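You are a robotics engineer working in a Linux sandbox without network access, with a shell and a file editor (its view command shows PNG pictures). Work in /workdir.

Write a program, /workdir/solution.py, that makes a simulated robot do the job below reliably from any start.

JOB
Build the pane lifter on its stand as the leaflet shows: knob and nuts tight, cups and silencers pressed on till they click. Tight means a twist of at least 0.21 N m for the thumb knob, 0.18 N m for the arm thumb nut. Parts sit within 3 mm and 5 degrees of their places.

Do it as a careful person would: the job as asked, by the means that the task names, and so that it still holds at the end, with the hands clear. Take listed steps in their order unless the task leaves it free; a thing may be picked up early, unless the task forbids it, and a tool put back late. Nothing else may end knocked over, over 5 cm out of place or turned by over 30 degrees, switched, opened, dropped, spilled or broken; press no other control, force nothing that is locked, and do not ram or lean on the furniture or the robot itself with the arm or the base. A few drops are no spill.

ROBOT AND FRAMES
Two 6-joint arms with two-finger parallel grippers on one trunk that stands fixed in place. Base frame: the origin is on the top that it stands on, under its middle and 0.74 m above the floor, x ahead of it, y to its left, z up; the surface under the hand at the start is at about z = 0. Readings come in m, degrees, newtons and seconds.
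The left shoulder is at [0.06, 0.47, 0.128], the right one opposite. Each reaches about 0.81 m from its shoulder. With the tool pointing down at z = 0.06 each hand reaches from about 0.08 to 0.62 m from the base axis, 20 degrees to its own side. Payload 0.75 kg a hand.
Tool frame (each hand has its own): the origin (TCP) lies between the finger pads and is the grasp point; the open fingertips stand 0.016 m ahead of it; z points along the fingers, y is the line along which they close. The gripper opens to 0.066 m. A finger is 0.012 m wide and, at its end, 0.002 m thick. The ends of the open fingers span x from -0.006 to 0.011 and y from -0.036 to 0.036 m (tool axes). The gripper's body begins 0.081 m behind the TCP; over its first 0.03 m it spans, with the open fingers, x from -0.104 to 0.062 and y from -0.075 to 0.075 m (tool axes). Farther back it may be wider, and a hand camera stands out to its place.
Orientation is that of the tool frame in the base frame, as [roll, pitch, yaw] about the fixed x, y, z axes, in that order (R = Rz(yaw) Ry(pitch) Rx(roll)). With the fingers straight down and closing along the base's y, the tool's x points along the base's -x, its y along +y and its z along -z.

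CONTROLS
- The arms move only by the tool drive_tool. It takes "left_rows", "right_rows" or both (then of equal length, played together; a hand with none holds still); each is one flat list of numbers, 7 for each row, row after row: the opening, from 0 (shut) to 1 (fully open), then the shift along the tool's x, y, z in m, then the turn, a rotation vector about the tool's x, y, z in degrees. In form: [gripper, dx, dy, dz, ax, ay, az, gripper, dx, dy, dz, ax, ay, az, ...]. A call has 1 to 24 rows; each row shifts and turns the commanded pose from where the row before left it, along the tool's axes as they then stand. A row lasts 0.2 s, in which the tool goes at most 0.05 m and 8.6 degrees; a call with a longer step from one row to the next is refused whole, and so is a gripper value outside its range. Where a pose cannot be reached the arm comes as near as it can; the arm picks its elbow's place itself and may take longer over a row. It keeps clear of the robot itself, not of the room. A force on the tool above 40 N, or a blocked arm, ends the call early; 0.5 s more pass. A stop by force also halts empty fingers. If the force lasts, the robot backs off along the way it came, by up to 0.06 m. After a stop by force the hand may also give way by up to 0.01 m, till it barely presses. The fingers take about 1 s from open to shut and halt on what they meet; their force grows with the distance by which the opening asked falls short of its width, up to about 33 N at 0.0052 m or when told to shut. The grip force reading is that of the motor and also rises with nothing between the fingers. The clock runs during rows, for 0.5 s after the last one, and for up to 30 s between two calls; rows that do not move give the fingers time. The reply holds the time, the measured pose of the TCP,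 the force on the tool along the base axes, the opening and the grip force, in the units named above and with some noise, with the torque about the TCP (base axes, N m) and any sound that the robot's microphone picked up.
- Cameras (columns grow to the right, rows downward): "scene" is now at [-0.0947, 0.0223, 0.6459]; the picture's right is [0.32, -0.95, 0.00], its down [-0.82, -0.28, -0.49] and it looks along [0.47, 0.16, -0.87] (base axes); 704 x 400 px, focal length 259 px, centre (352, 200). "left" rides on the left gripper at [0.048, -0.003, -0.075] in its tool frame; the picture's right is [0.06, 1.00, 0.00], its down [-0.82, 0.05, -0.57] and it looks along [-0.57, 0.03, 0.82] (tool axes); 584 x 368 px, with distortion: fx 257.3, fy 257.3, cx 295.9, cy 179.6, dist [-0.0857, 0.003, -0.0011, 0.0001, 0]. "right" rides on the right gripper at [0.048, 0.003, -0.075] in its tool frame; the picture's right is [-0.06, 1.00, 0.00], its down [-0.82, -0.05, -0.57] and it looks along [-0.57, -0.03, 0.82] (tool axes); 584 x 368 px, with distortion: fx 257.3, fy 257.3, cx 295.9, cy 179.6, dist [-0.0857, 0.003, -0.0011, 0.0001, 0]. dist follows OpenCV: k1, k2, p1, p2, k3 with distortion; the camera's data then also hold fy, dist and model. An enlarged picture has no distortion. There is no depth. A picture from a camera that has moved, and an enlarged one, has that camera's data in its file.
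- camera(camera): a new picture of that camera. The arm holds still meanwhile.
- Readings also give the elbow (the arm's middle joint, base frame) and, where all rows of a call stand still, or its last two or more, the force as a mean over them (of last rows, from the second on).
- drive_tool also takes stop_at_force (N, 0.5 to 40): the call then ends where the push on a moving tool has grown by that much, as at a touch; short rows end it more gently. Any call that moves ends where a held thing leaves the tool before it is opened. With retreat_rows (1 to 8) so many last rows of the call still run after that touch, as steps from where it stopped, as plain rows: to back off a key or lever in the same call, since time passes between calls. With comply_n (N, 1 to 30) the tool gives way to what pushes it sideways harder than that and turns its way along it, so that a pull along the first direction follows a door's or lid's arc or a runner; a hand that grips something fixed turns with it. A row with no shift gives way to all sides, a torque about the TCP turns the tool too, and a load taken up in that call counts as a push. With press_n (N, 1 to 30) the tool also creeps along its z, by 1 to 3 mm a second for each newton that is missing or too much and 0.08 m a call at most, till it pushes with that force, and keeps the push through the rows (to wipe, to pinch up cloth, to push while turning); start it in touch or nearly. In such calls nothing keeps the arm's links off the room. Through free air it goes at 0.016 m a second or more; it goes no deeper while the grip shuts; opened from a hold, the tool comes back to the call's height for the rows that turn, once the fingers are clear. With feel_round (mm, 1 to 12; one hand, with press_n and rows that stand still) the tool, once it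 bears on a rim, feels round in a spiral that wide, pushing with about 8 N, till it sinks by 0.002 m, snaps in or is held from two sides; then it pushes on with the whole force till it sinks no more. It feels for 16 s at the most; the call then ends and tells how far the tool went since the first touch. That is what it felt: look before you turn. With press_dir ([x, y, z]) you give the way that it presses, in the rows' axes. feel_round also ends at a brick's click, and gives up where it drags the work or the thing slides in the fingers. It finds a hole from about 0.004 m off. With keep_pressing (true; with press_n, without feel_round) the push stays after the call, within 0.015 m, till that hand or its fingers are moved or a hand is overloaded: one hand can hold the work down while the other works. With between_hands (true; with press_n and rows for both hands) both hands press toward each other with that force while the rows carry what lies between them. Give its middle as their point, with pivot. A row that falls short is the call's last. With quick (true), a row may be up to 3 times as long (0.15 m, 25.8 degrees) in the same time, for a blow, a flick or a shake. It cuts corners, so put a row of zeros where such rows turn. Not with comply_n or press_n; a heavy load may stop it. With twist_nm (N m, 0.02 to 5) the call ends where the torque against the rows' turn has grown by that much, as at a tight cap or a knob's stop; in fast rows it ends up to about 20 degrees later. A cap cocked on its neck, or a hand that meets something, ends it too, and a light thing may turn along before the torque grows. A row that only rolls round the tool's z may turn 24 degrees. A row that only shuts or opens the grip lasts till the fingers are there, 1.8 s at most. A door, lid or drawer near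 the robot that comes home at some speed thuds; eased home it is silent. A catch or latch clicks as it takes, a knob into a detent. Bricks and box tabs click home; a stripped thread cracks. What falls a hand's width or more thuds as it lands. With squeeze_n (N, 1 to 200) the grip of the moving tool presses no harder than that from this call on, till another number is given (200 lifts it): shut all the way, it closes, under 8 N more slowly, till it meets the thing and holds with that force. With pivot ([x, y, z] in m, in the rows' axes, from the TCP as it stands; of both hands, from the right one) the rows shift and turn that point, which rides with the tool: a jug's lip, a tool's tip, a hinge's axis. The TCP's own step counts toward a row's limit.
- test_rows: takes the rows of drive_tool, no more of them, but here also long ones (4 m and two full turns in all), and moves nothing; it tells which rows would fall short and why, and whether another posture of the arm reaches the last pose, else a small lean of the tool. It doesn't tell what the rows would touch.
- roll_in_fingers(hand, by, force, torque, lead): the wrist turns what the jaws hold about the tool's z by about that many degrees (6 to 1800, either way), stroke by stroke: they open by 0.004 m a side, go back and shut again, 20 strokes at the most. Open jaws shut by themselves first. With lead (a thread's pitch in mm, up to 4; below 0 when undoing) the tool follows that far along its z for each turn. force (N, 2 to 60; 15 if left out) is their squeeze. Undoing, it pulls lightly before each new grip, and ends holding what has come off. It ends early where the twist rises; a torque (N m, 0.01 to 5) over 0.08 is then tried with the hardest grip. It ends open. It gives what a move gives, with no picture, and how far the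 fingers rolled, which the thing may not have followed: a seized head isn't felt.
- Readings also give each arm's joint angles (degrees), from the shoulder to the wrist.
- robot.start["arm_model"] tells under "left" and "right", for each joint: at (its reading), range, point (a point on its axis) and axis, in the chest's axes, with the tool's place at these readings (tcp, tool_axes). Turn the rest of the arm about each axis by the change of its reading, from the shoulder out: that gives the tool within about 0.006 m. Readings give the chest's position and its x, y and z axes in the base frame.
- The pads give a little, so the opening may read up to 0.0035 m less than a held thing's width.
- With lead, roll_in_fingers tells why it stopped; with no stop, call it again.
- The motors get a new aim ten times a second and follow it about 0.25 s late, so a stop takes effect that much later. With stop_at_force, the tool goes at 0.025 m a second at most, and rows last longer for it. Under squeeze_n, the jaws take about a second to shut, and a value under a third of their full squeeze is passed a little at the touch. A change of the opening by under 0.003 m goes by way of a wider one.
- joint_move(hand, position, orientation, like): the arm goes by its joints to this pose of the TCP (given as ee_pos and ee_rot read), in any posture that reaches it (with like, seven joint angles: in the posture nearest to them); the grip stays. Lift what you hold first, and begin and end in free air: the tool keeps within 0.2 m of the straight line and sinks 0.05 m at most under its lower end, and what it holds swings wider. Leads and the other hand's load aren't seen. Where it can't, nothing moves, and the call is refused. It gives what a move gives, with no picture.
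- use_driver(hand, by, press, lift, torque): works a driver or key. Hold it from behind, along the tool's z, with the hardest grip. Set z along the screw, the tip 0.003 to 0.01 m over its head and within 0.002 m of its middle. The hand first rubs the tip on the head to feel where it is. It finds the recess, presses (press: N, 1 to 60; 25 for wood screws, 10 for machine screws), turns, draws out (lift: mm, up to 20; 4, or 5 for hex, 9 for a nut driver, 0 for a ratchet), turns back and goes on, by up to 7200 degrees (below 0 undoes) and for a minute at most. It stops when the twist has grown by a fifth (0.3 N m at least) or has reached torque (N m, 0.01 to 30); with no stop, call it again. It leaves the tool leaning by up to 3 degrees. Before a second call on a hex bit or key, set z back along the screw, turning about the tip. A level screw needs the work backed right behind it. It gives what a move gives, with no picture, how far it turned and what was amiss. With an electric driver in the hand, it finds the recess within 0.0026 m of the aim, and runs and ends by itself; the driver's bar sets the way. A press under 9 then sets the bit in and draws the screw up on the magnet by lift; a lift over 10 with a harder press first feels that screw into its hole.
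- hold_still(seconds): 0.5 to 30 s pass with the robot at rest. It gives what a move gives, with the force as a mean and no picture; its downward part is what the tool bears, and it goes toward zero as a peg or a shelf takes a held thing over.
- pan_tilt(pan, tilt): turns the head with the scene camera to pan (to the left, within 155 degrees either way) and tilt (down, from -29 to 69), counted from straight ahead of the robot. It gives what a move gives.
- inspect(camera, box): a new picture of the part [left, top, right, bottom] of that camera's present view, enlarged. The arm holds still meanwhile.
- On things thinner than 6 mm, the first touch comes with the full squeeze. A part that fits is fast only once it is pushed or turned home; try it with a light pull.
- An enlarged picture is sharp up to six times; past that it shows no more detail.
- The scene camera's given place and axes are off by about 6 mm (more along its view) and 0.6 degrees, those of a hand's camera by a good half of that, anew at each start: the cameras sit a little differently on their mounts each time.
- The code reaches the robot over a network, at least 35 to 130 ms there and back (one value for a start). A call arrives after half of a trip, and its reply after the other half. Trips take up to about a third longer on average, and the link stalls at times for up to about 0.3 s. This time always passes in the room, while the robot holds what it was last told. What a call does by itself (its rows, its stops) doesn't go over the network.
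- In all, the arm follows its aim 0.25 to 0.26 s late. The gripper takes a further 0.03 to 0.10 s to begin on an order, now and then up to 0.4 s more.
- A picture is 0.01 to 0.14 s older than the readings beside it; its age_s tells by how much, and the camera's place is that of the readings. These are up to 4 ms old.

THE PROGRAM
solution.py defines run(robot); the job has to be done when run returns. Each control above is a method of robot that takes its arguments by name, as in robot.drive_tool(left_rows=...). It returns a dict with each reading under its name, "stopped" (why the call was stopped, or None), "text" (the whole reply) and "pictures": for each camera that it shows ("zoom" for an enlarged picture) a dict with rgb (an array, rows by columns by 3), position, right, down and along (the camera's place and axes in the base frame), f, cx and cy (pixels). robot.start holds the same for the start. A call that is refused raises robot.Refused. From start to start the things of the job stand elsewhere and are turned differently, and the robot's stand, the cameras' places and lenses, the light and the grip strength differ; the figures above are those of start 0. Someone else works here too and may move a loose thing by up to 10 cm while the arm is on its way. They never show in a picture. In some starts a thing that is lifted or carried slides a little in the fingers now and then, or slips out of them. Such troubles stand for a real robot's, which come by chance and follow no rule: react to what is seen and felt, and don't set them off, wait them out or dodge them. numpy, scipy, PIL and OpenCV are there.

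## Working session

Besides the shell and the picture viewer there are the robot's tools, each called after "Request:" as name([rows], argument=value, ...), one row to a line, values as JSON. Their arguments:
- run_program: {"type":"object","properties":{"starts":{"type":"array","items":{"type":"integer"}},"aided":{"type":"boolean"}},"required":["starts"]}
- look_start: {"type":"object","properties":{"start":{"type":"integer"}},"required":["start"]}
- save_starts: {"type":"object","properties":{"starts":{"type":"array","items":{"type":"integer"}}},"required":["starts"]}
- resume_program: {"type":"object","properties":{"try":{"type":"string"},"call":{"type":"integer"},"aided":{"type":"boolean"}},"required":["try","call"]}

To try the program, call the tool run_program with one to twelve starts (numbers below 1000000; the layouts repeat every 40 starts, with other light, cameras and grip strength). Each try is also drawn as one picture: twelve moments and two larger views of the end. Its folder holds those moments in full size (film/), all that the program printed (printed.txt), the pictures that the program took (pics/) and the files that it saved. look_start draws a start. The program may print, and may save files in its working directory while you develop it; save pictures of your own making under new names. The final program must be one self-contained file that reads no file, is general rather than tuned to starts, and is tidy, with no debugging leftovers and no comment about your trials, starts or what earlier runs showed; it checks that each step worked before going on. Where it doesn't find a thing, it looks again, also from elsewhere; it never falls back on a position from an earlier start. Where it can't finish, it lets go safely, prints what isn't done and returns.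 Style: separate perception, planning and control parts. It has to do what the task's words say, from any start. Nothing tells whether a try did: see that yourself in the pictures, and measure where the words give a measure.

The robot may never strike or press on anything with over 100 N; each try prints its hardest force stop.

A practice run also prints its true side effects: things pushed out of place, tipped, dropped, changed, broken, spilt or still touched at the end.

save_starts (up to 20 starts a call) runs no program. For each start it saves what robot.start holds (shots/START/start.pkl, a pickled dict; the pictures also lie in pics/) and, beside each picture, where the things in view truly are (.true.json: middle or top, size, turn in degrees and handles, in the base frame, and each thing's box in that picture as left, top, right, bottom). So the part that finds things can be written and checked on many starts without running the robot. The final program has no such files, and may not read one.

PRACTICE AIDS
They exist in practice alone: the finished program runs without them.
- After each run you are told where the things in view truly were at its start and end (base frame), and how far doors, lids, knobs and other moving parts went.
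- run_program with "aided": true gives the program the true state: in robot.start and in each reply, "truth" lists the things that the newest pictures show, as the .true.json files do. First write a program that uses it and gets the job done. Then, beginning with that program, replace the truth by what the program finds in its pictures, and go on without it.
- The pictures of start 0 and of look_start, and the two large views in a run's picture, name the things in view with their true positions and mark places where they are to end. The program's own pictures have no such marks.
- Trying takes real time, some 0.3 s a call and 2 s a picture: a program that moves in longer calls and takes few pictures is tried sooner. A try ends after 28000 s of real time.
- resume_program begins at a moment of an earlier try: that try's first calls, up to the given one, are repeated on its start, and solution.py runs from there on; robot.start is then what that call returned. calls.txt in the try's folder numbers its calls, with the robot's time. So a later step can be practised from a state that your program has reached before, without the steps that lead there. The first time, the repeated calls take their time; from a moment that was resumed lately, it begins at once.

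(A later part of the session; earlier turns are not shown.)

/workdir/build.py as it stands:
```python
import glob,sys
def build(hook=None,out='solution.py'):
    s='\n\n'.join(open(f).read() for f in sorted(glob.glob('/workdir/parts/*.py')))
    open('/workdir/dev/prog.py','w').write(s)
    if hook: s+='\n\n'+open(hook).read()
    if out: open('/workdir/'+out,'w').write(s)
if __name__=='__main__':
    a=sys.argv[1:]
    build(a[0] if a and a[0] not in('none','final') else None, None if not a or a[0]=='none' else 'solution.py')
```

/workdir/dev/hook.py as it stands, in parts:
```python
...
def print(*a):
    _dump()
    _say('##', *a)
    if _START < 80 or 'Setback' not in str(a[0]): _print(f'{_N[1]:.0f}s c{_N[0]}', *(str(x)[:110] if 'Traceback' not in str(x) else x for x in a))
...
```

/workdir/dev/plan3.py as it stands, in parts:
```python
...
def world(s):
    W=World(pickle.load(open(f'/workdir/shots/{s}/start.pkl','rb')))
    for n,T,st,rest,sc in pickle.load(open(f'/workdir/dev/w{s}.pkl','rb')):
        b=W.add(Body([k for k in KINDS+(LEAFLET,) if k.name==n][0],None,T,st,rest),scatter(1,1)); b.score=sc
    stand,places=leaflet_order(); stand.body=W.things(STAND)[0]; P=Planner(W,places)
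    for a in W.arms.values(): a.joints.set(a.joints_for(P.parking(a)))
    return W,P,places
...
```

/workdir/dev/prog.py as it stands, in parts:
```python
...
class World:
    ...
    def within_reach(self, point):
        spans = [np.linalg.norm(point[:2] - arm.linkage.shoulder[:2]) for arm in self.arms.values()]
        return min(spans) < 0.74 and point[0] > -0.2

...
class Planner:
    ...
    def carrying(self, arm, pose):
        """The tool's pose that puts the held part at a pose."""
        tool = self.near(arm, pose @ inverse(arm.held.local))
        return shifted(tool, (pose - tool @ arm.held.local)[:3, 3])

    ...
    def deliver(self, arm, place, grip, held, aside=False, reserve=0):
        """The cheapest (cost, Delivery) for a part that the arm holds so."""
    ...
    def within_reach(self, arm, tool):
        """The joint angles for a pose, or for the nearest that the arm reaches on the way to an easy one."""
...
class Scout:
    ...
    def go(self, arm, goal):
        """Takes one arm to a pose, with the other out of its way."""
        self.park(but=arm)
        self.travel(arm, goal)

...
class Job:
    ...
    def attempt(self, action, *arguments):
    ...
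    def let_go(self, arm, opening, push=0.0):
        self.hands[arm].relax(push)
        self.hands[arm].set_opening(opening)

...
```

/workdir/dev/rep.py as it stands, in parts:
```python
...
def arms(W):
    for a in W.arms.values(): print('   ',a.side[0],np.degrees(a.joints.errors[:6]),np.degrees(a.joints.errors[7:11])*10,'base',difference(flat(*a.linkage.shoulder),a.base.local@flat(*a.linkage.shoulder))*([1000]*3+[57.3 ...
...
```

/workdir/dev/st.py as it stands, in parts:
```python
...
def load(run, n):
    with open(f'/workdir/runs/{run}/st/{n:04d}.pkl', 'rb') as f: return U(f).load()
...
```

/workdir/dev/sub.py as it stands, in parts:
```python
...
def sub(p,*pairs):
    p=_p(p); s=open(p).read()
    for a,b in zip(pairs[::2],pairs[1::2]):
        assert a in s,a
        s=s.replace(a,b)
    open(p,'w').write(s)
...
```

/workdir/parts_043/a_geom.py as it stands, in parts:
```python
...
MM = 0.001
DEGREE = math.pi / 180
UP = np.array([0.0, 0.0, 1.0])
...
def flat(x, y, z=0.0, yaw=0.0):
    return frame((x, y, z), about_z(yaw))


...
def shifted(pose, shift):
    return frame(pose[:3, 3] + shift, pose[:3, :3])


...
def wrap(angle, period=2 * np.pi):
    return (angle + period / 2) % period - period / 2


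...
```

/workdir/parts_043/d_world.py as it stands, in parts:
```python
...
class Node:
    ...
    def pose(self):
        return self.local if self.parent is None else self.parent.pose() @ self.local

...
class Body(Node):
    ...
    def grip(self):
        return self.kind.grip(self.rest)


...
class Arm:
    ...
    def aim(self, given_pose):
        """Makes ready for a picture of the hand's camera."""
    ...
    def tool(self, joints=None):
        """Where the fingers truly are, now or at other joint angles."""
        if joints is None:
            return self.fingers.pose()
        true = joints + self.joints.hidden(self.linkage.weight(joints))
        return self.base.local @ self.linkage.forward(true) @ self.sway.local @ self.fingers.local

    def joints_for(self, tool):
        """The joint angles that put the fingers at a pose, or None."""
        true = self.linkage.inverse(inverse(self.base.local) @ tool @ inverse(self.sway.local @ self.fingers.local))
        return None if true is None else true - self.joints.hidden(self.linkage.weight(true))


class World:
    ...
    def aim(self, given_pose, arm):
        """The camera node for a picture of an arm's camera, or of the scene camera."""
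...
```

```bash
cd /workdir; sed -n 300,560p parts/g_job.py
```

```text
    def still_holds(self, arm):
        return arm.width > arm.held.grip.width * 0.6

    def check_load(self, arm):
        """Measures how the held part lies in the fingers, where it may have slid. False if it cannot be made out."""
        body = arm.held
        if not self.still_holds(arm):
            raise Setback(f"the {body.kind.name} has slipped out of the fingers")
        self.world.let_slide(body, 1)
        view = self.link.picture(arm.side)
        self.world.refind(view, arm)
        return body in self.world.observe(view, arm)

    # Taking a part ---------------------------------------------------------------------

    def fetch(self, place, bodies, aside=False):
        if place.kind.label and not aside:
            for body in bodies:
                self.scout.read_label(body)
            if not set(bodies) <= set(self.world.bodies):
                raise Setback(f"the {place.kind.name} is not as it was seen")
        grasp = self.planner.fetch(place, bodies, aside)
        if grasp is None:
            for body in bodies:
                self.scout.visit(self.scout.nearest_arm(body.middle()), body.middle(), 0, 0.18)
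            if not aside:
                any(self.set_aside(other) for other in self.planner.neighbours(bodies))
            raise Setback(f"there is no way to take a {place.kind.name}")
        self.pick(grasp)

    def pick(self, grasp):
        arm, body, hand = grasp.arm, grasp.body, self.hands[grasp.arm]
        kind, grip = body.kind, body.grip

        def tool_at(height):
            return self.planner.near(arm, shifted(body.pose() @ grasp.local, grasp.way * height))

        self.planner.failures.setdefault(body, []).append(tool_at(0)[:3, :3])
        hand.opening = grip.opening
        self.scout.go(arm, tool_at(self.planner.HOVER))
        self.sight(arm, body)
        way_out = self.planner.way_out(grasp)
        if way_out is None:
            raise Setback(f"the way to the {kind.name} is not clear")
        for height in (28 * MM, 15 * MM, 5 * MM):
            hand.step(tool_at(height))
        self.sight(arm, body)
        hand.reach(tool_at(0), 0.7 * MM)
        hand.relax()
        hand.set_opening(0)
        if abs(arm.width - grip.width) > 2.5 * MM + 0.06 * grip.width:
            self.world.unsettle(body)
            raise Setback(f"the fingers closed to {arm.width / MM:.0f} mm, which is no {kind.name}")
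        held = in_fingers(grip, inverse(arm.tool()) @ body.pose())
        self.world.move(body, arm.fingers, held, "held", grip.scatter(*self.GRIPPED))
        self.deliveries = 0
        self.withdraw(arm, *way_out)
        del self.planner.failures[body]

    def sight(self, arm, body):
        """Makes sure by a close look that a loose part is where and what it was taken for."""
        found = self.scout.look(arm, around=True)
        if body in self.world.bodies and body not in found:
            self.world.unsettle(body)
            found = self.scout.look(arm)
        is_sunk = apply(body.pose(), body.kind.shape.corners)[:, 2].min() < -2.5 * MM
        if is_sunk or body not in found or body not in self.world.bodies:
            if body in self.world.bodies:
                self.world.forget(body)
                self.scout.look(arm, around=True)
            raise Setback(f"the {body.kind.name} is not as it was seen")

    # Bringing it somewhere -------------------------------------------------------------

    def bring(self, arm, aside):
        self.deliveries += 1
        self.link.has_clicked = False
        delivery = self.planner.deliver(arm, self.first_place(arm.held.kind), arm.held.grip, arm.held.local, aside)[1]
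        if delivery is None:
            raise Setback(f"there is nowhere to bring the {arm.held.kind.name}")
        if delivery.place:
            self.mount(arm, delivery)
        else:
            self.put_down(arm, delivery)

    def put_down(self, arm, delivery):
        body = arm.held
        self.scout.go(arm, self.aim(arm, delivery, self.planner.HOVER))
        self.check_load(arm)
        self.scout.look(arm, around=True)
        if Space(self.world).around(body.kind.shape, delivery.pose) < 8 * MM:
            raise Setback("the chosen spot on the table is taken")
        self.hands[arm].step(self.aim(arm, delivery, 20 * MM))
        self.hands[arm].reach(self.aim(arm, delivery, 7 * MM), 1 * MM, tries=2)
        self.lower(arm, delivery, 7 * MM, -6 * MM, -6 * MM)
        self.let_go(arm, arm.width + 6 * MM if delivery.spills else body.grip.opening)
        if delivery.spills:
            self.world.forget(body)
            self.withdraw(arm, -arm.tool()[:3, 2] * self.planner.HOVER)
            self.scout.visit(arm, delivery.pose[:3, 3], 0, 0.2)
            return
        body.rest, body.detail = delivery.rest, 0.0
        pose = shifted(delivery.pose, (body.pose() - delivery.pose)[:3, 3] * (1, 1, 0))
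        spread = table_scatter(body.kind.rests[body.rest], (3, 3, 0.3), (0.4, 0.4, 4))
        self.world.move(body, None, pose, "loose", spread)
        self.withdraw(arm, UP * self.planner.HOVER)
        self.sight(arm, body)

    def mount(self, arm, delivery):
        place, body = delivery.place, arm.held
        for other in self.world.things(state="mounted"):
            self.world.estimate.loosen(other, scatter(*self.NUDGED))
        self.scout.go(arm, self.planner.peeking(arm, delivery, place.entries[0] + 30 * MM))
        if not self.check_load(arm):
            raise Setback(f"the {body.kind.name} cannot be made out in the fingers")
        try:
            self.insert(arm, delivery)
        except Setback:
            self.hands[arm].relax()
            if not self.still_holds(arm):
                self.seat(place, body)
            raise
        self.seat(place, body)
        if place.twist and -arm.tool()[2, 2] > math.cos(6 * DEGREE):
            self.screw(arm, place)
        else:
            self.let_go(arm, place.kind.grip().opening, push=4 * place.clicks)
            if place.twist:
                raise Setback(f"the {place.name} has to be gripped anew to be turned")
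        self.confirm(arm, place)

    def seat(self, place, body):
        place.body, body.rest = body, "upright"
        self.world.move(body, place.base.body, place.local, "mounted", scatter(*self.SEATED))

    def confirm(self, arm, place):
        """Lifts the open hand off a part and sees whether that sits in its place."""
        self.withdraw(arm, UP * self.planner.HOVER)
        is_seen = place.body in self.scout.look(arm)
        place.is_done = self.link.has_clicked if place.clicks else is_seen and place.is_filled()
        if not place.is_done:
            raise Setback(f"the {place.name} does not seem to sit right")

    # Putting it on ---------------------------------------------------------------------

    def insert(self, arm, delivery):
        """Brings the held part down to its seat or its thread, and presses it home if it is one that clicks."""
        place = delivery.place
        for height in (28 * MM, 14 * MM):
            self.hands[arm].step(self.aim(arm, delivery, place.entries[0] + height))
        ends = [entry + 3 * MM for entry in place.entries[1:]] + [place.thread - 2 * MM]
        for entry, end in zip(place.entries, ends):
            depth = 4 * MM if place.clicks else 8 * MM if place.kind is SLEEVE else entry
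            enough = max(end + 4 * MM, entry - depth)
            self.enter(arm, delivery, entry, end, enough)
        if not self.link.has_clicked:
            self.check_load(arm)
            aside, height, angle = place.misfit(arm.held)
            if aside > 4 * MM or height > enough + 1 * MM or angle > 10 * DEGREE:
                raise Setback(f"the {place.name} has not gone on straight")
        if place.clicks:
            self.press(arm, delivery)

    def enter(self, arm, delivery, entry, end, enough):
        """Lowers the held part past a height at which it may catch, and tries a little to the side where it does."""
        hand, place = self.hands[arm], delivery.place
        is_free = entry == place.entries[0]
        for delivery.offset in self.OFFSETS:
            hand.reach(self.aim(arm, delivery, entry + 4 * MM), 0.8 * MM, tries=3 if is_free else 1)
            self.world.let_slide(arm.held, 0.33)
            self.scout.look(arm)
            hand.reach(self.aim(arm, delivery, entry + 2.5 * MM), 0.4 * MM, tries=4 if is_free else 1)
            self.lower(arm, delivery, entry + 2.5 * MM, end, entry - 4 * MM)
            if place.misfit(arm.held)[1] > enough and not self.link.has_clicked:
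                self.feel(arm, delivery, entry, end)
            if place.misfit(arm.held)[1] < enough or self.link.has_clicked:
                return
            hand.relax()
        raise Setback(f"the {place.name} keeps catching")

    def feel(self, arm, delivery, entry, end):
        """Rubs a part that has caught in growing circles, and follows it down where it drops in."""
        place = delivery.place
        caught = place.misfit(arm.held)[1]
        if caught > entry + 3 * MM:
            raise Setback(f"something is in the way of the {place.name}")
        for radius in (1.8 * MM, 3 * MM):
            self.hands[arm].rub(radius)
            height = place.misfit(arm.held)[1]
            if height < caught - 1.3 * MM:
                delivery.offset = (arm.held.pose() - place.seat())[:2, 3]
                self.lower(arm, delivery, height, end, entry - 4 * MM)
                return

    def press(self, arm, delivery):
        """Presses ever harder, with some rubbing in between, till the part clicks."""
        for pushes in ((6, 12, 18), (12, 24)):
            for push in pushes:
                if not self.link.has_clicked:
                    self.hands[arm].step(self.aim(arm, delivery, -1 * MM), push=push)
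            if not self.link.has_clicked:
                self.hands[arm].rub(1.5 * MM)
        if not self.link.has_clicked:
            raise Setback(f"the {delivery.place.name} does not click")

    def screw(self, arm, place):
        """Turns the gripped part on stroke by stroke until it is tight, and lets go of it."""
        hand, stroke = self.hands[arm], self.planner.STROKE
        for _ in range(14):
            is_tight = not hand.roll(stroke, twist=0.1) and self.tighten(hand, place)
            self.let_go(arm, place.kind.grip().opening)
            if is_tight:
                return
            hand.roll(-stroke)
            self.regrip(arm, place)
        raise Setback(f"the {place.name} does not get tight")

    def regrip(self, arm, place):
        hand, goal = self.hands[arm], self.planner.screwing(arm, place, heading(arm.tool()) + math.pi)
        error = goal[:3, 3] - arm.tool()[:3, 3]
        if np.hypot(*error[:2]) > 1.5 * MM or abs(error[2]) > 2.5 * MM:
            hand.reach(goal, 1 * MM, 1.8 * MM)
            hand.relax()
        hand.set_opening(0)
        if abs(arm.width - place.kind.grip().width) > 4 * MM:
            raise Setback(f"the fingers have missed the {place.name}")

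    def tighten(self, hand, place):
        """Turns on in small steps. True once the twist is well over what is asked, or the fingers slip above it."""
        twists, width = [0.0], hand.arm.width
        while len(twists) < 26 and hand.aim[5] < self.planner.STROKE + 8 * DEGREE and hand.arm.width > width - 2.5 * MM:
            hand.roll(hand.aim[5] + 3 * DEGREE)
            twists.append(hand.twist() - place.twist)
            if np.mean(twists[-2:]) > 0.11 or sum(twist > 0.05 for twist in twists) > 8:
                return True
        return False

    def resume_screwing(self, arm, place):
        hand, out = self.hands[arm], place.seat()[:3, 3] - arm.linkage.shoulder
        tool_at = partial(self.planner.screwing, arm, place, math.atan2(out[1], out[0]))
        hand.opening = place.kind.grip().opening
        self.scout.go(arm, tool_at(self.planner.HOVER))
        self.scout.look(arm)
        for height in (28 * MM, 15 * MM, 5 * MM):
            hand.step(tool_at(height))
        self.regrip(arm, place)
        hand.step(arm.tool(), push=4)
        self.seat(place, place.body)
        self.screw(arm, place)
        self.confirm(arm, place)


def run(robot):
    job = Job(robot)
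    try:
        job.work()
    except (Unfinished, Setback) as reason:
        print(f"Stopping: {reason}")
    job.finish()
```

```bash
cd /workdir/dev; cat sub.py; python3 - <<'EOF'
from sub import sub
sub('e_plan',
'''                tops = [shifted(pose, UP * max(height - pose[2, 3], 0)) for pose in (start, goal)]
''','''                tops = [self.raised(arm, pose, height) for pose in (start, goal)]
''',
'''    def route(self, arm, goal):
''','''    def raised(self, arm, tool, height):
        """The pose lifted to a height, and rolled back by what the last joint would overrun on the way."""
        top = shifted(tool, UP * max(height - tool[2, 3], 0))
        low, high = (arm.joints_for(pose)[5] for pose in (tool, top))
        roll, limit = low + wrap(high - low), max(abs(low), 168 * DEGREE)
        return top @ flat(0, 0, 0, np.clip(roll, -limit, limit) - roll)

    def route(self, arm, goal):
''',
'''        self.failures = {}           # body: the tool axes with which grasping it has failed
''','''        self.failures = {}           # body: the tool axes with which grasping it has failed
        self.bad_spots = []          # where setting down the held part has failed
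''',
'''        costs += 10 * np.maximum(0.28 - np.minimum(own, other), 0)
''','''        costs += 10 * np.maximum(0.28 - np.minimum(own, other), 0)
        costs += 0.7 * sum(np.linalg.norm(spots - spot, axis=1) < 0.05 for spot in self.bad_spots)
''')
sub('g_job',
'''        body = arm.held
        self.scout.go(arm, self.aim(arm, delivery, self.planner.HOVER))
''','''        body = arm.held
        self.planner.bad_spots.append(delivery.pose[:2, 3])
        self.scout.go(arm, self.aim(arm, delivery, self.planner.HOVER))
''',
'''        self.let_go(arm, arm.width + 6 * MM if delivery.spills else body.grip.opening)
''','''        self.let_go(arm, arm.width + 6 * MM if delivery.spills else body.grip.opening)
        self.planner.bad_spots.clear()
''',
'''            for _ in range(3):
                if arm.held:
                    self.attempt(self.bring, arm, True)
''','''            for _ in range(6):
                if arm.held:
                    self.attempt(self.bring, arm, True)
''')
EOF
cd ..; python3 build.py none; cat dev/st.py; sed -n 1,60p dev/mock.py; ls runs/043_start162/st | tail -20; grep -n "def joints_for" -A22 parts/d_world.py; grep -n "def wrap" -A4 parts/a_geom.py
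```

```text
def _p(p): return '/workdir/parts/'+p+('' if p.endswith('.py') else '.py')
def sub(p,*pairs):
    p=_p(p); s=open(p).read()
    for a,b in zip(pairs[::2],pairs[1::2]):
        assert a in s,a
        s=s.replace(a,b)
    open(p,'w').write(s)
def between(p,a,b,new):
    p=_p(p); s=open(p).read(); i=s.index(a); j=s.index(b,i) if b else len(s)
    open(p,'w').write(s[:i]+new+s[j:])
import pickle, sys, os
sys.path.insert(0, '/workdir/dev')
import prog
from prog import *
np.set_printoptions(precision=1, suppress=True, linewidth=200)
class U(pickle.Unpickler):
    def persistent_load(s, pid):
        if pid[0] == 'kind':
            return next(v for v in vars(prog).values() if isinstance(v, Kind) and v.name == pid[1])
        return getattr(prog, pid[1])
def load(run, n):
    with open(f'/workdir/runs/{run}/st/{n:04d}.pkl', 'rb') as f: return U(f).load()
def show(P):
    for b in P.world.bodies:
        if b.state != 'robot': print(b.kind.name, b.state, b.rest, b.middle() * 1000, 'yaw %.0f' % np.degrees(heading(b.pose())), 'score %.2f' % b.score)
def plan(P, path='/tmp/m.png', extra=()):
    im = np.full((900, 1300, 3), 255, np.uint8)
    for b in P.world.bodies:
        pts = apply(b.pose(), b.kind.skin)
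        col = (0, 0, 255) if b.kind is CROSS_ARM else (255, 0, 0) if b.kind is EJECTOR else (0, 160, 160) if b.kind is SLEEVE else (0, 0, 0) if b.kind is CUP else (130, 130, 130)
        for x, y, z in pts: cv2.circle(im, (int(650 - y * 1000), int(800 - x * 1000)), 1, col, -1)
    for pts in extra:
        for x, y, z in pts: cv2.circle(im, (int(650 - y * 1000), int(800 - x * 1000)), 1, (0, 200, 0), -1)
    cv2.imwrite(path, im)
def calls(run):
    out = []
    with open(f'/workdir/runs/{run}/calls.pkl', 'rb') as f:
        while True:
            try: out.append(pickle.load(f))
            except EOFError: return out
import json, glob
def pic_of(run, n):
    """The picture taken by call n."""
    C = calls(run); r = next(c for c in C if c[0] == n)
    idx = sum(1 for c in C if c[1] in ('camera', 'inspect') and c[0] <= n)
    cam = r[2]['camera'] if r[1] == 'camera' else 'zoom'
    fs = sorted(glob.glob(f'/workdir/runs/{run}/pics/*.png'))
    return fs, idx, cam
def raw(f):
    c = json.load(open(f[:-4] + '.json')); c = {k: (np.array(v) if isinstance(v, list) else v) for k, v in c.items()}
    c['rgb'] = cv2.imread(f)[..., ::-1].copy(); return c
def views(run):
    fs = sorted(glob.glob(f'/workdir/runs/{run}/pics/*.png'), key=lambda f: int(os.path.basename(f).split('_')[0]))[3:]
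    ns = [c[0] for c in calls(run) if c[1] in ('camera', 'inspect')]
    assert len(fs) == len(ns), (len(fs), len(ns))
    return dict(zip(ns, fs))
"""smoke test of the job layer: ideal arms, no pictures, random faults"""
import sys, pickle, time, os
exec(open('/workdir/dev/prog.py').read())
s, p = sys.argv[1], float(sys.argv[2]); rng = np.random.default_rng(int(sys.argv[3]) if len(sys.argv) > 3 else 0)
class Fake:
    class Refused(Exception): pass
    def __init__(f):
        f.start = pickle.load(open(f'/workdir/shots/{s}/start.pkl', 'rb')); f.cmd = {}; f.q = {}; f.w = {}; f.strokes = 0; f.floor = None; f.t = 0
    def setup(f):
        for a in W.arms.values(): f.cmd[a.side] = a.linkage.forward(a.readings); f.q[a.side] = a.readings.copy(); f.w[a.side] = 0.066
    def settle(f, side):
        a = W.arms[side]; q = a.linkage.inverse(f.cmd[side])
        if q is None: print('UNREACHABLE'); return
        q = q - Hand.SAG * a.linkage.weight(q); w = q - f.q[side]; play = Hand.PLAY + Hand.PLAY_PER_LOAD * np.abs(a.linkage.weight(q))
        q = f.q[side] + np.sign(w) * np.maximum(np.abs(w) - play, 0); T = a.linkage.forward(q)
        if f.floor is not None and a.held:
            h = (T @ a.held.local)[2, 3]
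            if h < f.floor: q = a.linkage.inverse(shifted(T, UP * (f.floor - h)))
        f.q[side] = q
    def reply(f, stopped=None, heard=None):
        r = dict(stopped=stopped, heard=heard, time=f.t); f.t += 1
        for side, a in W.arms.items():
            T = a.linkage.forward(f.q[side])
            if a.held and rng.random() < p / 10: f.w[side] = 0.0; r['stopped'] = 'the held thing left the tool'; lost.append(a.held)
            r.update({side + '_ee_pos': T[:3, 3], side + '_ee_rot': Rotation.from_matrix(T[:3, :3]).as_euler('xyz', degrees=True), side + '_joint angles': a.linkage.to_readings(f.q[side]), side + '_gripper_width': f.w[side], side + '_ft_force': [0, 0, 0]})
            if a.held and a.held.kind in (CUP, SILENCER) and rng.random() < 0.3: r['heard'] = 'snap'
        if rng.random() < p / 20: r['stopped'] = 'force'
        return r
    def joint_move(f, hand, position, orientation, like):
        f.cmd[hand] = frame(position, Rotation.from_euler('xyz', orientation, degrees=True).as_matrix()); f.settle(hand); return f.reply()
    def drive_tool(f, left_rows=None, right_rows=None, twist_nm=None):
        side = 'left' if left_rows else 'right'; rows = np.reshape(left_rows or right_rows, (-1, 7)); a = W.arms[side]
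        assert len(rows) <= 24 and np.all(np.linalg.norm(rows[:, 1:4], axis=1) <= 0.05) and 0 <= rows[:, 0].min() and rows[:, 0].max() <= 1
        for r in rows:
            assert np.linalg.norm(r[4:]) <= (24 if not r[1:6].any() else 8.6), r
            f.cmd[side] = f.cmd[side] @ nudge(np.r_[r[1:4], np.radians(r[4:])])
        if len(rows) == 24 and np.abs(rows[:, 1:4]).max() < 0.005 and rng.random() < 0.6: f.floor = None
        f.settle(side)
        if rows[-1, 0] > 0: f.w[side] = rows[-1, 0] * 0.066
        elif not a.held:
            near = [b for b in W.bodies if b.kind.count and np.linalg.norm(apply(b.pose(), b.grip.point) - apply(a.tool(), UP * 0.01)) < 0.02]
            f.w[side] = min(near, key=lambda b: np.linalg.norm(apply(b.pose(), b.grip.point) - a.tool()[:3, 3])).grip.width if near else 0.0
        if twist_nm:
            f.strokes += 1
            if f.strokes % 3 == 0:
                f.cmd[side] = f.cmd[side] @ flat(0, 0, 0, -1); f.settle(side); return f.reply('the torque grew')
        return f.reply()
    def pan_tilt(f, **k): return f.reply()
F = Fake(); lost = []
init = Job.__init__
def _init(J, robot):
    global W, JOB
    init(J, robot); W = J.world; JOB = J; F.setup()
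    for n, T, st, rest, sc in pickle.load(open(f'/workdir/dev/w{s}.pkl', 'rb')):
        b = W.add(Body([k for k in KINDS + (LEAFLET,) if k.name == n][0], None, T, st, rest), scatter(1, 1)); b.score = sc; home[b] = (T, rest)
home = {}
Job.__init__ = _init
def look(S, arm, around=False): return {} if rng.random() < p else {b: Match(None, None) for b in W.bodies}
def scan(S, *a):
    S.park()
0273.pkl
0278.pkl
0283.pkl
0288.pkl
0293.pkl
0298.pkl
0303.pkl
0308.pkl
0313.pkl
0318.pkl
0323.pkl
0328.pkl
0333.pkl
0338.pkl
0343.pkl
0347.pkl
0348.pkl
0353.pkl
0358.pkl
0364.pkl
185:    def joints_for(self, tool):
186-        """The joint angles that put the fingers at a pose, or None."""
187-        true = self.linkage.inverse(inverse(self.base.local) @ tool @ inverse(self.sway.local @ self.fingers.local))
188-        return None if true is None else true - self.joints.hidden(self.linkage.weight(true))
189-
190-
191-class World:
192-    """The arms, the cameras and the things, as all pictures so far show them."""
193-
194-    GOOD, VERY_GOOD = 0.5, 0.65      # the least share of a thing's edges that a picture has to show; more at first
195-    ON_TABLE = ((60, 60, 0.1), (0.1, 0.1, 15))
196-
197-    def __init__(self, start):
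198-        self.estimate = Estimate()
199-        self.arms = {side: Arm(side, start, self.estimate) for side in ("left", "right")}
200-        self.head = self.estimate.add(Node(None, np.eye(4)), scatter(0.5, 0.05))
201-        self.scene = self.estimate.add(Node(self.head, np.eye(4)), scatter(np.array([6, 6, 10]), 0.7))
202-        self.bodies, self.history = [], []
203-        self.origin = self.add(Body(POLE, None, np.eye(4), "robot"), np.zeros((6, 6)))
204-        for arm in self.arms.values():
205-            self.add(Body(ARM_BASE, None, flat(*arm.linkage.shoulder[:2]), "robot"), np.zeros((6, 6)))
206-        self.anchor()
207-
113:def wrap(angle, period=2 * np.pi):
114-    return (angle + period / 2) % period - period / 2
115-
116-
117-def unit(vectors):
```

```bash
cd /workdir; grep -n "class Linkage" -A90 parts/b_models.py; cat dev/hook.py | sed -n 1,200p
```

```text
184:class Linkage:
185-    """The kinematics of one arm: waist, shoulder, elbow and a wrist whose three axes meet in a point."""
186-
187-    MASSES = np.array([0.8, 0.3, 0.5, 0.7])      # upper arm, elbow, forearm and hand, in kg
188-
189-    def __init__(self, model, chest):
190-        real = [0, 1, 3, 4, 5, 6]
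191-        points = np.array(model["point"])[real] + chest
192-        self.shoulder = points[1]
193-        self.upper = np.linalg.norm(points[2] - points[1])
194-        self.fore = np.linalg.norm(points[4] - points[2])
195-        self.hand = np.linalg.norm(np.add(model["tcp"], chest) - points[4])
196-        upper = points[2] - points[1]
197-        self.crank = math.atan2(np.cross(UP, upper) @ model["axis"][1], upper[2]) - math.radians(model["at"][1])
198-        mirror = np.sign(model["axis"][0][2])
199-        self.signs = np.array([mirror, 1, 1, mirror, 1, mirror])
200-        self.low, self.high = np.radians(model["range"])[real].T
201-
202-    def from_readings(self, degrees):
203-        return np.radians(np.delete(degrees, 2)) * self.signs
204-
205-    def refined(self, joints, pose):
206-        """The joint angles that agree best with rounded readings of themselves and of the tool's pose."""
207-        tool, points, axes = self.chain(joints)
208-        weights = np.r_[np.ones(3) / (0.06 * MM), np.ones(3) / (0.03 * DEGREE)]
209-        slopes = weights[:, None] * (adjoint(inverse(tool)) @ np.r_[np.cross(points, axes).T, axes.T])
210-        stiffness = slopes.T @ slopes + np.eye(6) / (0.03 * DEGREE) ** 2
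211-        return joints + np.linalg.solve(stiffness, slopes.T @ (weights * difference(tool, pose)))
212-
213-    def to_readings(self, joints):
214-        return np.insert(np.degrees(joints * self.signs), 2, 0.0).tolist()
215-
216-    def chain(self, joints):
217-        """The tool's pose, and a point on each joint's axis with that axis."""
218-        waist = about_z(joints[0])
219-        elbow = self.shoulder + self.upper * waist @ about_y(joints[1] + self.crank)[:, 2]
220-        forearm = waist @ about_y(joints[1] + joints[2])
221-        wrist = elbow + self.fore * forearm[:, 2]
222-        hand = forearm @ about_z(joints[3]) @ about_y(joints[4])
223-        points = np.array([self.shoulder, self.shoulder, elbow, wrist, wrist, wrist])
224-        axes = np.array([UP, waist[:, 1], waist[:, 1], forearm[:, 2], hand[:, 1], hand[:, 2]])
225-        return frame(wrist + self.hand * hand[:, 2], hand @ about_z(joints[5])), points, axes
226-
227-    def forward(self, joints):
228-        return self.chain(joints)[0]
229-
230-    def stretch(self, pose):
231-        """How far the wrist lies from the shoulder, as a share of the arm's length."""
232-        return np.linalg.norm(pose[:3, 3] - self.hand * pose[:3, 2] - self.shoulder) / (self.upper + self.fore)
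233-
234-    def inverse(self, pose):
235-        """The joint angles for a pose of the tool, elbow up, or None where it lies out of reach."""
236-        x, y, z = pose[:3, 3] - self.hand * pose[:3, 2] - self.shoulder
237-        span = math.hypot(x, y, z)
238-        cosine = (span ** 2 - self.upper ** 2 - self.fore ** 2) / (2 * self.upper * self.fore)
239-        if abs(cosine) >= 1:
240-            return None
241-        bend = math.acos(cosine)
242-        upper = math.acos(z / span) - math.atan2(self.fore * math.sin(bend), self.upper + self.fore * cosine)
243-        waist = math.atan2(y, x)
244-        rest = (about_z(waist) @ about_y(upper + bend)).T @ pose[:3, :3]
245-        return np.array([waist, upper - self.crank, bend + self.crank, math.atan2(rest[1, 2], rest[0, 2]),
246-                         math.acos(np.clip(rest[2, 2], -1, 1)), math.atan2(rest[2, 1], -rest[2, 0])])
247-
248-    def allows(self, joints, margin=0.0):
249-        return joints is not None and np.all(joints > self.low + margin) and np.all(joints < self.high - margin)
250-
251-    def weight(self, joints):
252-        """The torque of the arm's own weight about each joint."""
253-        pose, points, axes = self.chain(joints)
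254-        shoulder, elbow, wrist = points[0], points[2], points[3]
255-        places = np.array([(shoulder + elbow) / 2, (2 * elbow + wrist) / 3, (elbow + 4 * wrist) / 5,
256-                           (wrist + pose[:3, 3]) / 2])
257-        borne = np.array([[1, 1, 1, 1]] * 2 + [[0, 1, 1, 1]] + [[0, 0, 0, 1]] * 3) * self.MASSES
258-        lever = borne @ places - borne.sum(1)[:, None] * points
259-        return 9.81 * (lever[:, 0] * axes[:, 1] - lever[:, 1] * axes[:, 0])
260-
261-    def pushing(self, joints, force):
262-        """The torque about each joint that pushes the tool down with a force."""
263-        pose, points, axes = self.chain(joints)
264-        return force * (np.cross(pose[:3, 3] - points, -UP) * axes).sum(1)
import os, sys, time, pickle, traceback
np.set_printoptions(precision=1, suppress=True, linewidth=250)
_LOG = None; _N = [0, 0]; _JOB = [None]
def _say(*a):
    _LOG.write(f"{_N[1]:.0f}s c{_N[0]} " + " ".join(str(x) for x in a) + "\n"); _LOG.flush()
_DROP = [None]; _TRUE = {}; _START = int(os.getcwd().split('start')[-1]); _RNG = np.random.default_rng(_START)
def _inject(s, k):
    a = _DROP[0]; _DROP[0] = None; key = a.side + '_rows'; rows = np.reshape(k[key], (-1, 7)); n = int(_RNG.integers(0, len(rows) - 2))
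    total = len(rows); rows = rows[:n + 3].copy(); rows[n:, 0] = min(1, (a.width + 0.02) / 0.066)
    _say('INJECT', a.held.kind.name, 'row', n, 'of', total); _COUNT[0] += 1
    s.robot.drive_tool(**{key: rows.ravel().tolist()})
    r = dict(s.robot.drive_tool(**{key: [0.] * 7})); _N[0] += 1; r['stopped'] = 'the held thing left the tool'; s.last = r
    return r
_COUNT = [0]
class _Dumper(pickle.Pickler):
    def persistent_id(s, o):
        if isinstance(o, Kind): return ('kind', o.name)
        if isinstance(o, type) and globals().get(o.__name__) is o: return ('class', o.__name__)
def _dump():
    J = _JOB[0]; os.makedirs('st', exist_ok=True)
    with open(f'st/{_N[0]:04d}.pkl', 'wb') as f: _Dumper(f).dump(J.planner)
class _Proxy:
    def __init__(s, robot): s.robot = robot; s.start = robot.start; s.Refused = robot.Refused
    def __getattr__(s, name):
        def call(**k):
            _N[0] += 1
            if _DROP[0] is not None and name == 'drive_tool' and _DROP[0].held and len(k.get(_DROP[0].side + '_rows', ())) > 35: return _inject(s, k)
            r = getattr(s.robot, name)(**k)
            _N[1] = r.get('time', _N[1]); s.last = r
            pickle.dump((_N[0], name, k, {a: b for a, b in r.items() if a != 'pictures'}), _CALLS); _CALLS.flush()
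            if r.get('heard'): _say('HEARD', r['heard'])
            if r.get('stopped'): _say('STOP', r['stopped'])
            return r
        return call
def _overlay(W, v, arm, found):
    im = v.rgb.copy(); cam = arm.camera if arm else W.scene; C = inverse(cam.pose())
    for b in W.in_sight(v, arm, cam)[:8]:
        u = Matcher(v, b.kind.shape, W.screens(arm, [b])).samples(C @ b.pose(), 5)[1]
        for x in u: im[int(x[1] + .5), int(x[0] + .5)] = (255, 0, 255) if b in found else (0, 255, 255)
    return im
def _wrap(cls, name, before=None, after=None):
    f = getattr(cls, name)
    def g(self, *a, **k):
        if before: before(self, *a, **k)
        r = f(self, *a, **k)
        if after: after(self, r, *a, **k)
        return r
    setattr(cls, name, g)
def _short(b): return b.kind.name.split()[-1][:3] + {'loose': '', 'held': '*', 'mounted': '^'}.get(b.state, '') if isinstance(b, Body) else 'F'
def _held(arm):
    b = arm.held
    return f"held {apply(b.local, b.grip.point) * 1000} {np.degrees(wrap(math.atan2(b.local[0, 2], b.local[2, 2]) - math.pi)):.1f} rx{np.degrees(b.local[1, 2]):.1f} w{arm.width * 1000:.1f}" if b else ''
def _obs(W, found, v, arm=None):
    _say(' look', arm.side[0] if arm else 's', ' '.join(f"{_short(b)}{m.quality:.2f}" for b, m in list(found.items())[:7]), _held(arm) if arm else '')
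    cv2.imwrite(f'ov/{_N[0]:04d}.jpg', _overlay(W, v, arm, found)[..., ::-1], [cv2.IMWRITE_JPEG_QUALITY, 92])
def _mis(place, body):
    a, h, t = place.misfit(body); return f"aside {a * 1000:.1f} h {h * 1000:.1f} ang {np.degrees(t):.1f}"
_wrap(World, 'observe', after=_obs)
_wrap(World, 'add', after=lambda W, r, b, c: _LOG and b.state != 'robot' and _say(' add', b.kind.name, b.rest, b.middle()[:2] * 1000))
_wrap(World, 'forget', before=lambda W, b: _say(' forget', b.kind.name, b.state, b.middle() * 1000))
_wrap(Job, 'pick', before=lambda J, g: _say('PICK', g.body.kind.name, g.body.rest, g.arm.side, g.body.middle() * 1000, 'lean %.0f' % np.degrees(math.acos(np.clip(-(g.body.pose() @ g.local)[2, 2], -1, 1))), '' if g.way is UP else g.way, 'cpu %.0f' % time.process_time()))
_wrap(Planner, 'way_out', after=lambda P, r, g: r is not None and len(r) > 1 and _say(' SIDESTEP', r[1] * 1000))
_wrap(Job, 'put_down', before=lambda J, a, d: _say('PUT', d.rest, 'spill' * d.spills, d.pose[:2, 3] * 1000, 'lean %.0f' % np.degrees(math.acos(np.clip(-(d.pose @ inverse(a.held.local))[2, 2], -1, 1)))))
_wrap(Job, 'mount', before=lambda J, a, d: _say('MOUNT', d.place.name, a.side, d.pose[:3, 3] * 1000))
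def _vec(a, p): return (a.tool()[:3, :3].T @ ((a.held.pose() - p.seat())[:3, 3] * (1, 1, 0)))[:2] * 1000
def _at(a, d): return '%s v %s' % (_mis(d.place, a.held), _vec(a, d.place)) if d.place else ''
_wrap(Job, 'lower', after=lambda J, r, a, d, s, e, g: _say(' lower %.1f -> %.1f:' % (s * 1000, e * 1000), ' '.join(_STEPS[-9:]), _at(a, d), 'F', _JOB[1].last[a.side + '_ft_force']), before=lambda *a: _STEPS.clear())
_wrap(Job, 'enter', after=lambda J, r, a, d, *x: _say(' entered', d.place.kind.name, _at(a, d), 'st %.3f' % a.linkage.stretch(a.linkage.forward(a.readings))))
def _rub(H, r, radius):
    a = H.arm
    _say(' rub %.1f' % (radius * 1000), 'd', difference(_RUB[0], a.tool())[:3] * 1000, 'F', _JOB[1].last[a.side + '_ft_force'])
_RUB = [None]
_wrap(Hand, 'rub', before=lambda H, r: _RUB.__setitem__(0, H.arm.tool()), after=_rub)
_wrap(Job, 'press', after=lambda J, r, a, d: _say(' pressed', _mis(d.place, a.held)))
_wrap(Job, 'tighten', after=lambda J, r, h, p: _say(' tighten', r, ' '.join(_TW)), before=lambda *a: _TW.clear())
_wrap(Job, 'regrip', after=lambda J, r, a, p: _say(' regrip w%.1f' % (a.width * 1000), apply(inverse(a.tool()), apply(p.seat(), p.kind.grip().point)) * 1000))
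_wrap(Job, 'confirm', after=lambda J, r, a, p: _say('DONE', p.name, _mis(p, p.body)))
_wrap(Job, 'mend', before=lambda J, p: _say('MEND', p.name, _mis(p, p.body)))
_STEPS = []; _TW = []
_wrap(Hand, 'step', after=lambda H, r, *a, **k: _STEPS.append('%.1f/%.1f' % (np.hypot(*r[:2]) * 1000, -r[2] * 1000)))
_wrap(Hand, 'reach', before=lambda *a, **k: _STEPS.clear(), after=lambda H, r, *a, **k: _say(' reach', ' '.join(_STEPS)))
_wrap(Hand, 'roll', after=lambda H, r, *a, **k: _TW.append('%.0f:%.2f' % (np.degrees(H.arm.readings[5]), H.twist())))
_wrap(Job, '__init__', after=lambda J, r, robot: _JOB.__setitem__(0, J))
_RF = ['']
_wrap(World, 'refind', before=lambda W, v, a: _RF.__setitem__(0, _held(a)), after=lambda W, r, v, a: _held(a) != _RF[0] and _say(' refind', _RF[0], '->', _held(a)))
_print = print
def print(*a):
    _dump()
    _say('##', *a)
    if _START < 80 or 'Setback' not in str(a[0]): _print(f'{_N[1]:.0f}s c{_N[0]}', *(str(x)[:110] if 'Traceback' not in str(x) else x for x in a))
_run = run
def run(robot):
    global _LOG, _CALLS
    _CALLS = open('calls.pkl', 'wb'); pickle.dump((0, 'start', {}, {a: b for a, b in robot.start.items() if a != 'pictures'}), _CALLS)
    os.makedirs('ov', exist_ok=True); _LOG = open('log.txt', 'w'); _JOB.append(_Proxy(robot))
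    try: _run(_JOB[1])
    except Exception: print(traceback.format_exc()[-900:])
    import resource; _print('cpu %.0f mem %.0f' % (time.process_time(), resource.getrusage(0).ru_maxrss / 1000))

def _tidy(J):
    W = J.world
    for i in range(12):
        arm = J.holder()
        if arm: J.attempt(J.bring, arm, J.deliveries >= 2); continue
        lost = [k for k in KINDS if len(W.things(k)) < min(k.count, _HAVE[k])]
        if lost:
            _dump(); _say('SEARCH', [k.name for k in lost])
            if not J.scout.search(lambda: all(len(W.things(k)) >= min(k.count, _HAVE[k]) for k in KINDS)):
                for k in KINDS: _HAVE[k] = len(W.things(k))
                return 'LOST'
        odd = [b for b in W.things(state='loose') if b.rest != 'upright' and b not in _GIVEN]
        if not odd: return 'ok %d' % i
        if i == 11: _GIVEN.extend(odd)
        J.attempt(J.fetch, J.first_place(odd[0].kind), odd[:1])
    return 'STUCK'
_HAVE = {}; _GIVEN = []
def _drop_test(J):
    J.scout.search(lambda: J.world.things(STAND)); J.stand.body = J.world.things(STAND)[0]
    J.scout.calibrate(J.stand.body); J.scout.search(J.world.is_complete); W = J.world
    for k in KINDS: _HAVE[k] = len(W.things(k))
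    def mount(arm, d):
        body = arm.held; _say('WOULD MOUNT', d.place.name)
        J.scout.go(arm, J.aim(arm, d, d.place.entries[0] + 30 * MM)); _say(' load', J.check_load(arm)); J.bring(arm, True)
    J.mount = mount; out = []
    kinds = [BEAM, EJECTOR, CROSS_ARM, CROSS_ARM, KNOB, NUT, SILENCER, SLEEVE, CUP, CUP, NUT]
    for i in _RNG.permutation(len(kinds)):
        kind = kinds[i]; bodies = [b for b in W.things(kind, 'loose') if b not in _GIVEN]
        if not bodies or _N[0] > 900: continue
        J.attempt(J.fetch, J.first_place(kind), [bodies[_RNG.integers(len(bodies))]])
        if not J.holder(): continue
        c0 = _N[0]; _DROP[0] = J.holder(); J.attempt(J.bring, J.holder(), False); _DROP[0] = None
        out.append('%s c%d %s' % (kind.name.split()[-1], c0, _tidy(J))); _say('RESULT', out[-1])
    _print('; '.join(out))
if 80 <= _START < 120: Job.work = _drop_test; Job.finish = lambda J: J.attempt(J.scout.park)
_lett = View.lettering; _SWAP = [160 <= _START < 200 and _START % 2]
def _lettering(V, kind, pose):
    r = _lett(V, kind, pose); _say(' LABEL %.2f %.2f' % tuple(r), 'swapped' * int(_SWAP[0]))
    if _SWAP[0] and max(r) > max(0.45, min(r) + 0.15): _SWAP[0] = 0; return r[::-1]
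    return r
View.lettering = _lettering
if 120 <= _START < 200:
    _ODDS, _MOST, _DO = ({CROSS_ARM: 0.85}, 3, (BEAM, EJECTOR, KNOB, CROSS_ARM)) if _START < 160 else ({EJECTOR: 1}, 2, (BEAM, EJECTOR, SILENCER))
    _wrap(Job, 'bring', before=lambda J, a, aside: _DROP.__setitem__(0, a if J.deliveries == 0 and a.held.rest == 'upright' and _COUNT[0] < _MOST and _RNG.random() < _ODDS.get(a.held.kind, 0) else None))
    _wrap(Job, 'pick', before=lambda J, g: _DROP.__setitem__(0, None))
    _fill = Job.fill; Job.ACTIONS = 20
    Job.fill = lambda J, p: _fill(J, p) if p.kind in _DO and p.name != 'right silencer' else setattr(p, 'is_done', True)
```

```bash
cd /workdir/dev; python3 - <<'EOF'
from sub import sub
sub('e_plan',
'''        low, high = (arm.joints_for(pose)[5] for pose in (tool, top))
        roll, limit = low + wrap(high - low), max(abs(low), 168 * DEGREE)
''','''        low, high = (self.within_reach(arm, pose) for pose in (tool, top))
        if low is None or high is None:
            return top
        roll, limit = low[5] + wrap(high[5] - low[5]), max(abs(low[5]), 168 * DEGREE)
''')
EOF
cd ..; python3 build.py none; cd dev; cat > t9.py <<'EOF'
from st import *
P = load('043_start162', 278); P.bad_spots = []
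arm = P.world.arms['left']; b = arm.held
place = P.places[1]
for i in range(3):
    c, d = P.deliver(arm, place, b.grip, b.local, False)
    print(c, d.pose[:2,3]*1000, d.rest, d.spills)
    goal = P.carrying(arm, d.goal(P.HOVER))
    print('goal', np.degrees(arm.joints_for(goal)))
    r = P.route(arm, goal)
    for leg in r: print(np.degrees(np.array(leg))[:,5])
    P.bad_spots.append(d.pose[:2,3])
EOF
OMP_NUM_THREADS=1 python3 t9.py
```

```text
1.9439441262752293 [ 76.3 186.4] upright True
goal [-112.9  -20.1  156.4   76.3   36.8  154.8]
[-170.7 -166.2]
[-166.2 -165.4 -158.4 -151.5 -144.6 -137.7 -130.8 -123.8 -116.9 -110.  -103.1  -96.2  -89.2  -82.3  -75.4  -68.5  -61.6  -54.6  -47.7  -40.8  -33.9  -27.   -20.   -13.1   -6.2    0.7    7.6   14.6
   21.5   28.4   35.3   42.3   49.2   56.2   63.1   70.    77.    83.9   90.8   97.7  104.7  111.6  118.5  125.4  132.3  139.2  146.1  153.   159.9  166.8  166.4]
[165.7 164.3 162.1 159.  154.8]
1.9465110940771968 [273.6 276.3] upright True
goal [-74.7   1.6 133.5  49.2  69.1 136.5]
[-171.9 -165.  -158.2 -151.3 -144.4 -137.6 -130.7 -123.8 -117.  -110.1 -103.3  -96.4  -89.5  -82.7  -75.8  -69.   -62.1  -55.2  -48.4  -41.5  -34.7  -27.8  -20.9  -14.1   -7.2   -0.3    6.6   13.5
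   20.4   27.3   34.2   41.    47.9   54.8   61.6   68.5   75.4   82.2   89.1   95.9  102.7  109.6  116.4  123.2  130.1  136.9  143.7]
[141.4 139.  136.5]
1.9518358934188047 [120.  167.4] upright True
goal [-67.8 -20.6 156.8 -97.1  15.8  22.2]
[-171.9 -163.1 -154.9 -147.2 -140.  -133.2 -126.8 -120.7 -114.8 -109.  -103.3  -97.7  -92.   -86.4  -80.6  -74.6  -68.4  -62.   -55.1  -47.9  -40.1  -31.6  -22.5]
[-10.7   4.5  22.2]
```

```bash
cd /workdir/dev; (OMP_NUM_THREADS=1 timeout 500 python3 mock.py 3 0 | tail -3) & (OMP_NUM_THREADS=1 timeout 500 python3 mock.py 12 0.1 1 | tail -12); wait
```

```text
done main beam; done ejector; done thumb knob; Setback: the left arm was stopped: the held thing left the tool
done right cross arm; Setback: the right arm was stopped: the held thing left the tool
done left thumb nut; Setback: the right arm was stopped: force
done right thumb nut; done left silencer; done right silencer; done far left sleeve; done near left sleeve; Setback: the far right sleeve does not seem to sit right
done near right sleeve; Setback: the suction cup cannot be made out in the fingers
done far left cup; done near left cup; done far right cup; done near right cup; The pane lifter is built.
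28.440898656845093 609
done main beam; done ejector; done thumb knob; done left cross arm; done right cross arm; done left thumb nut; done right thumb nut; done left silencer; done right silencer; done far left sleeve; done near left sleeve; done far right sleeve; done near right sleeve; done far left cup; done near left cup; done far right cup; done near right cup; The pane lifter is built.
29.088417530059814 697
```

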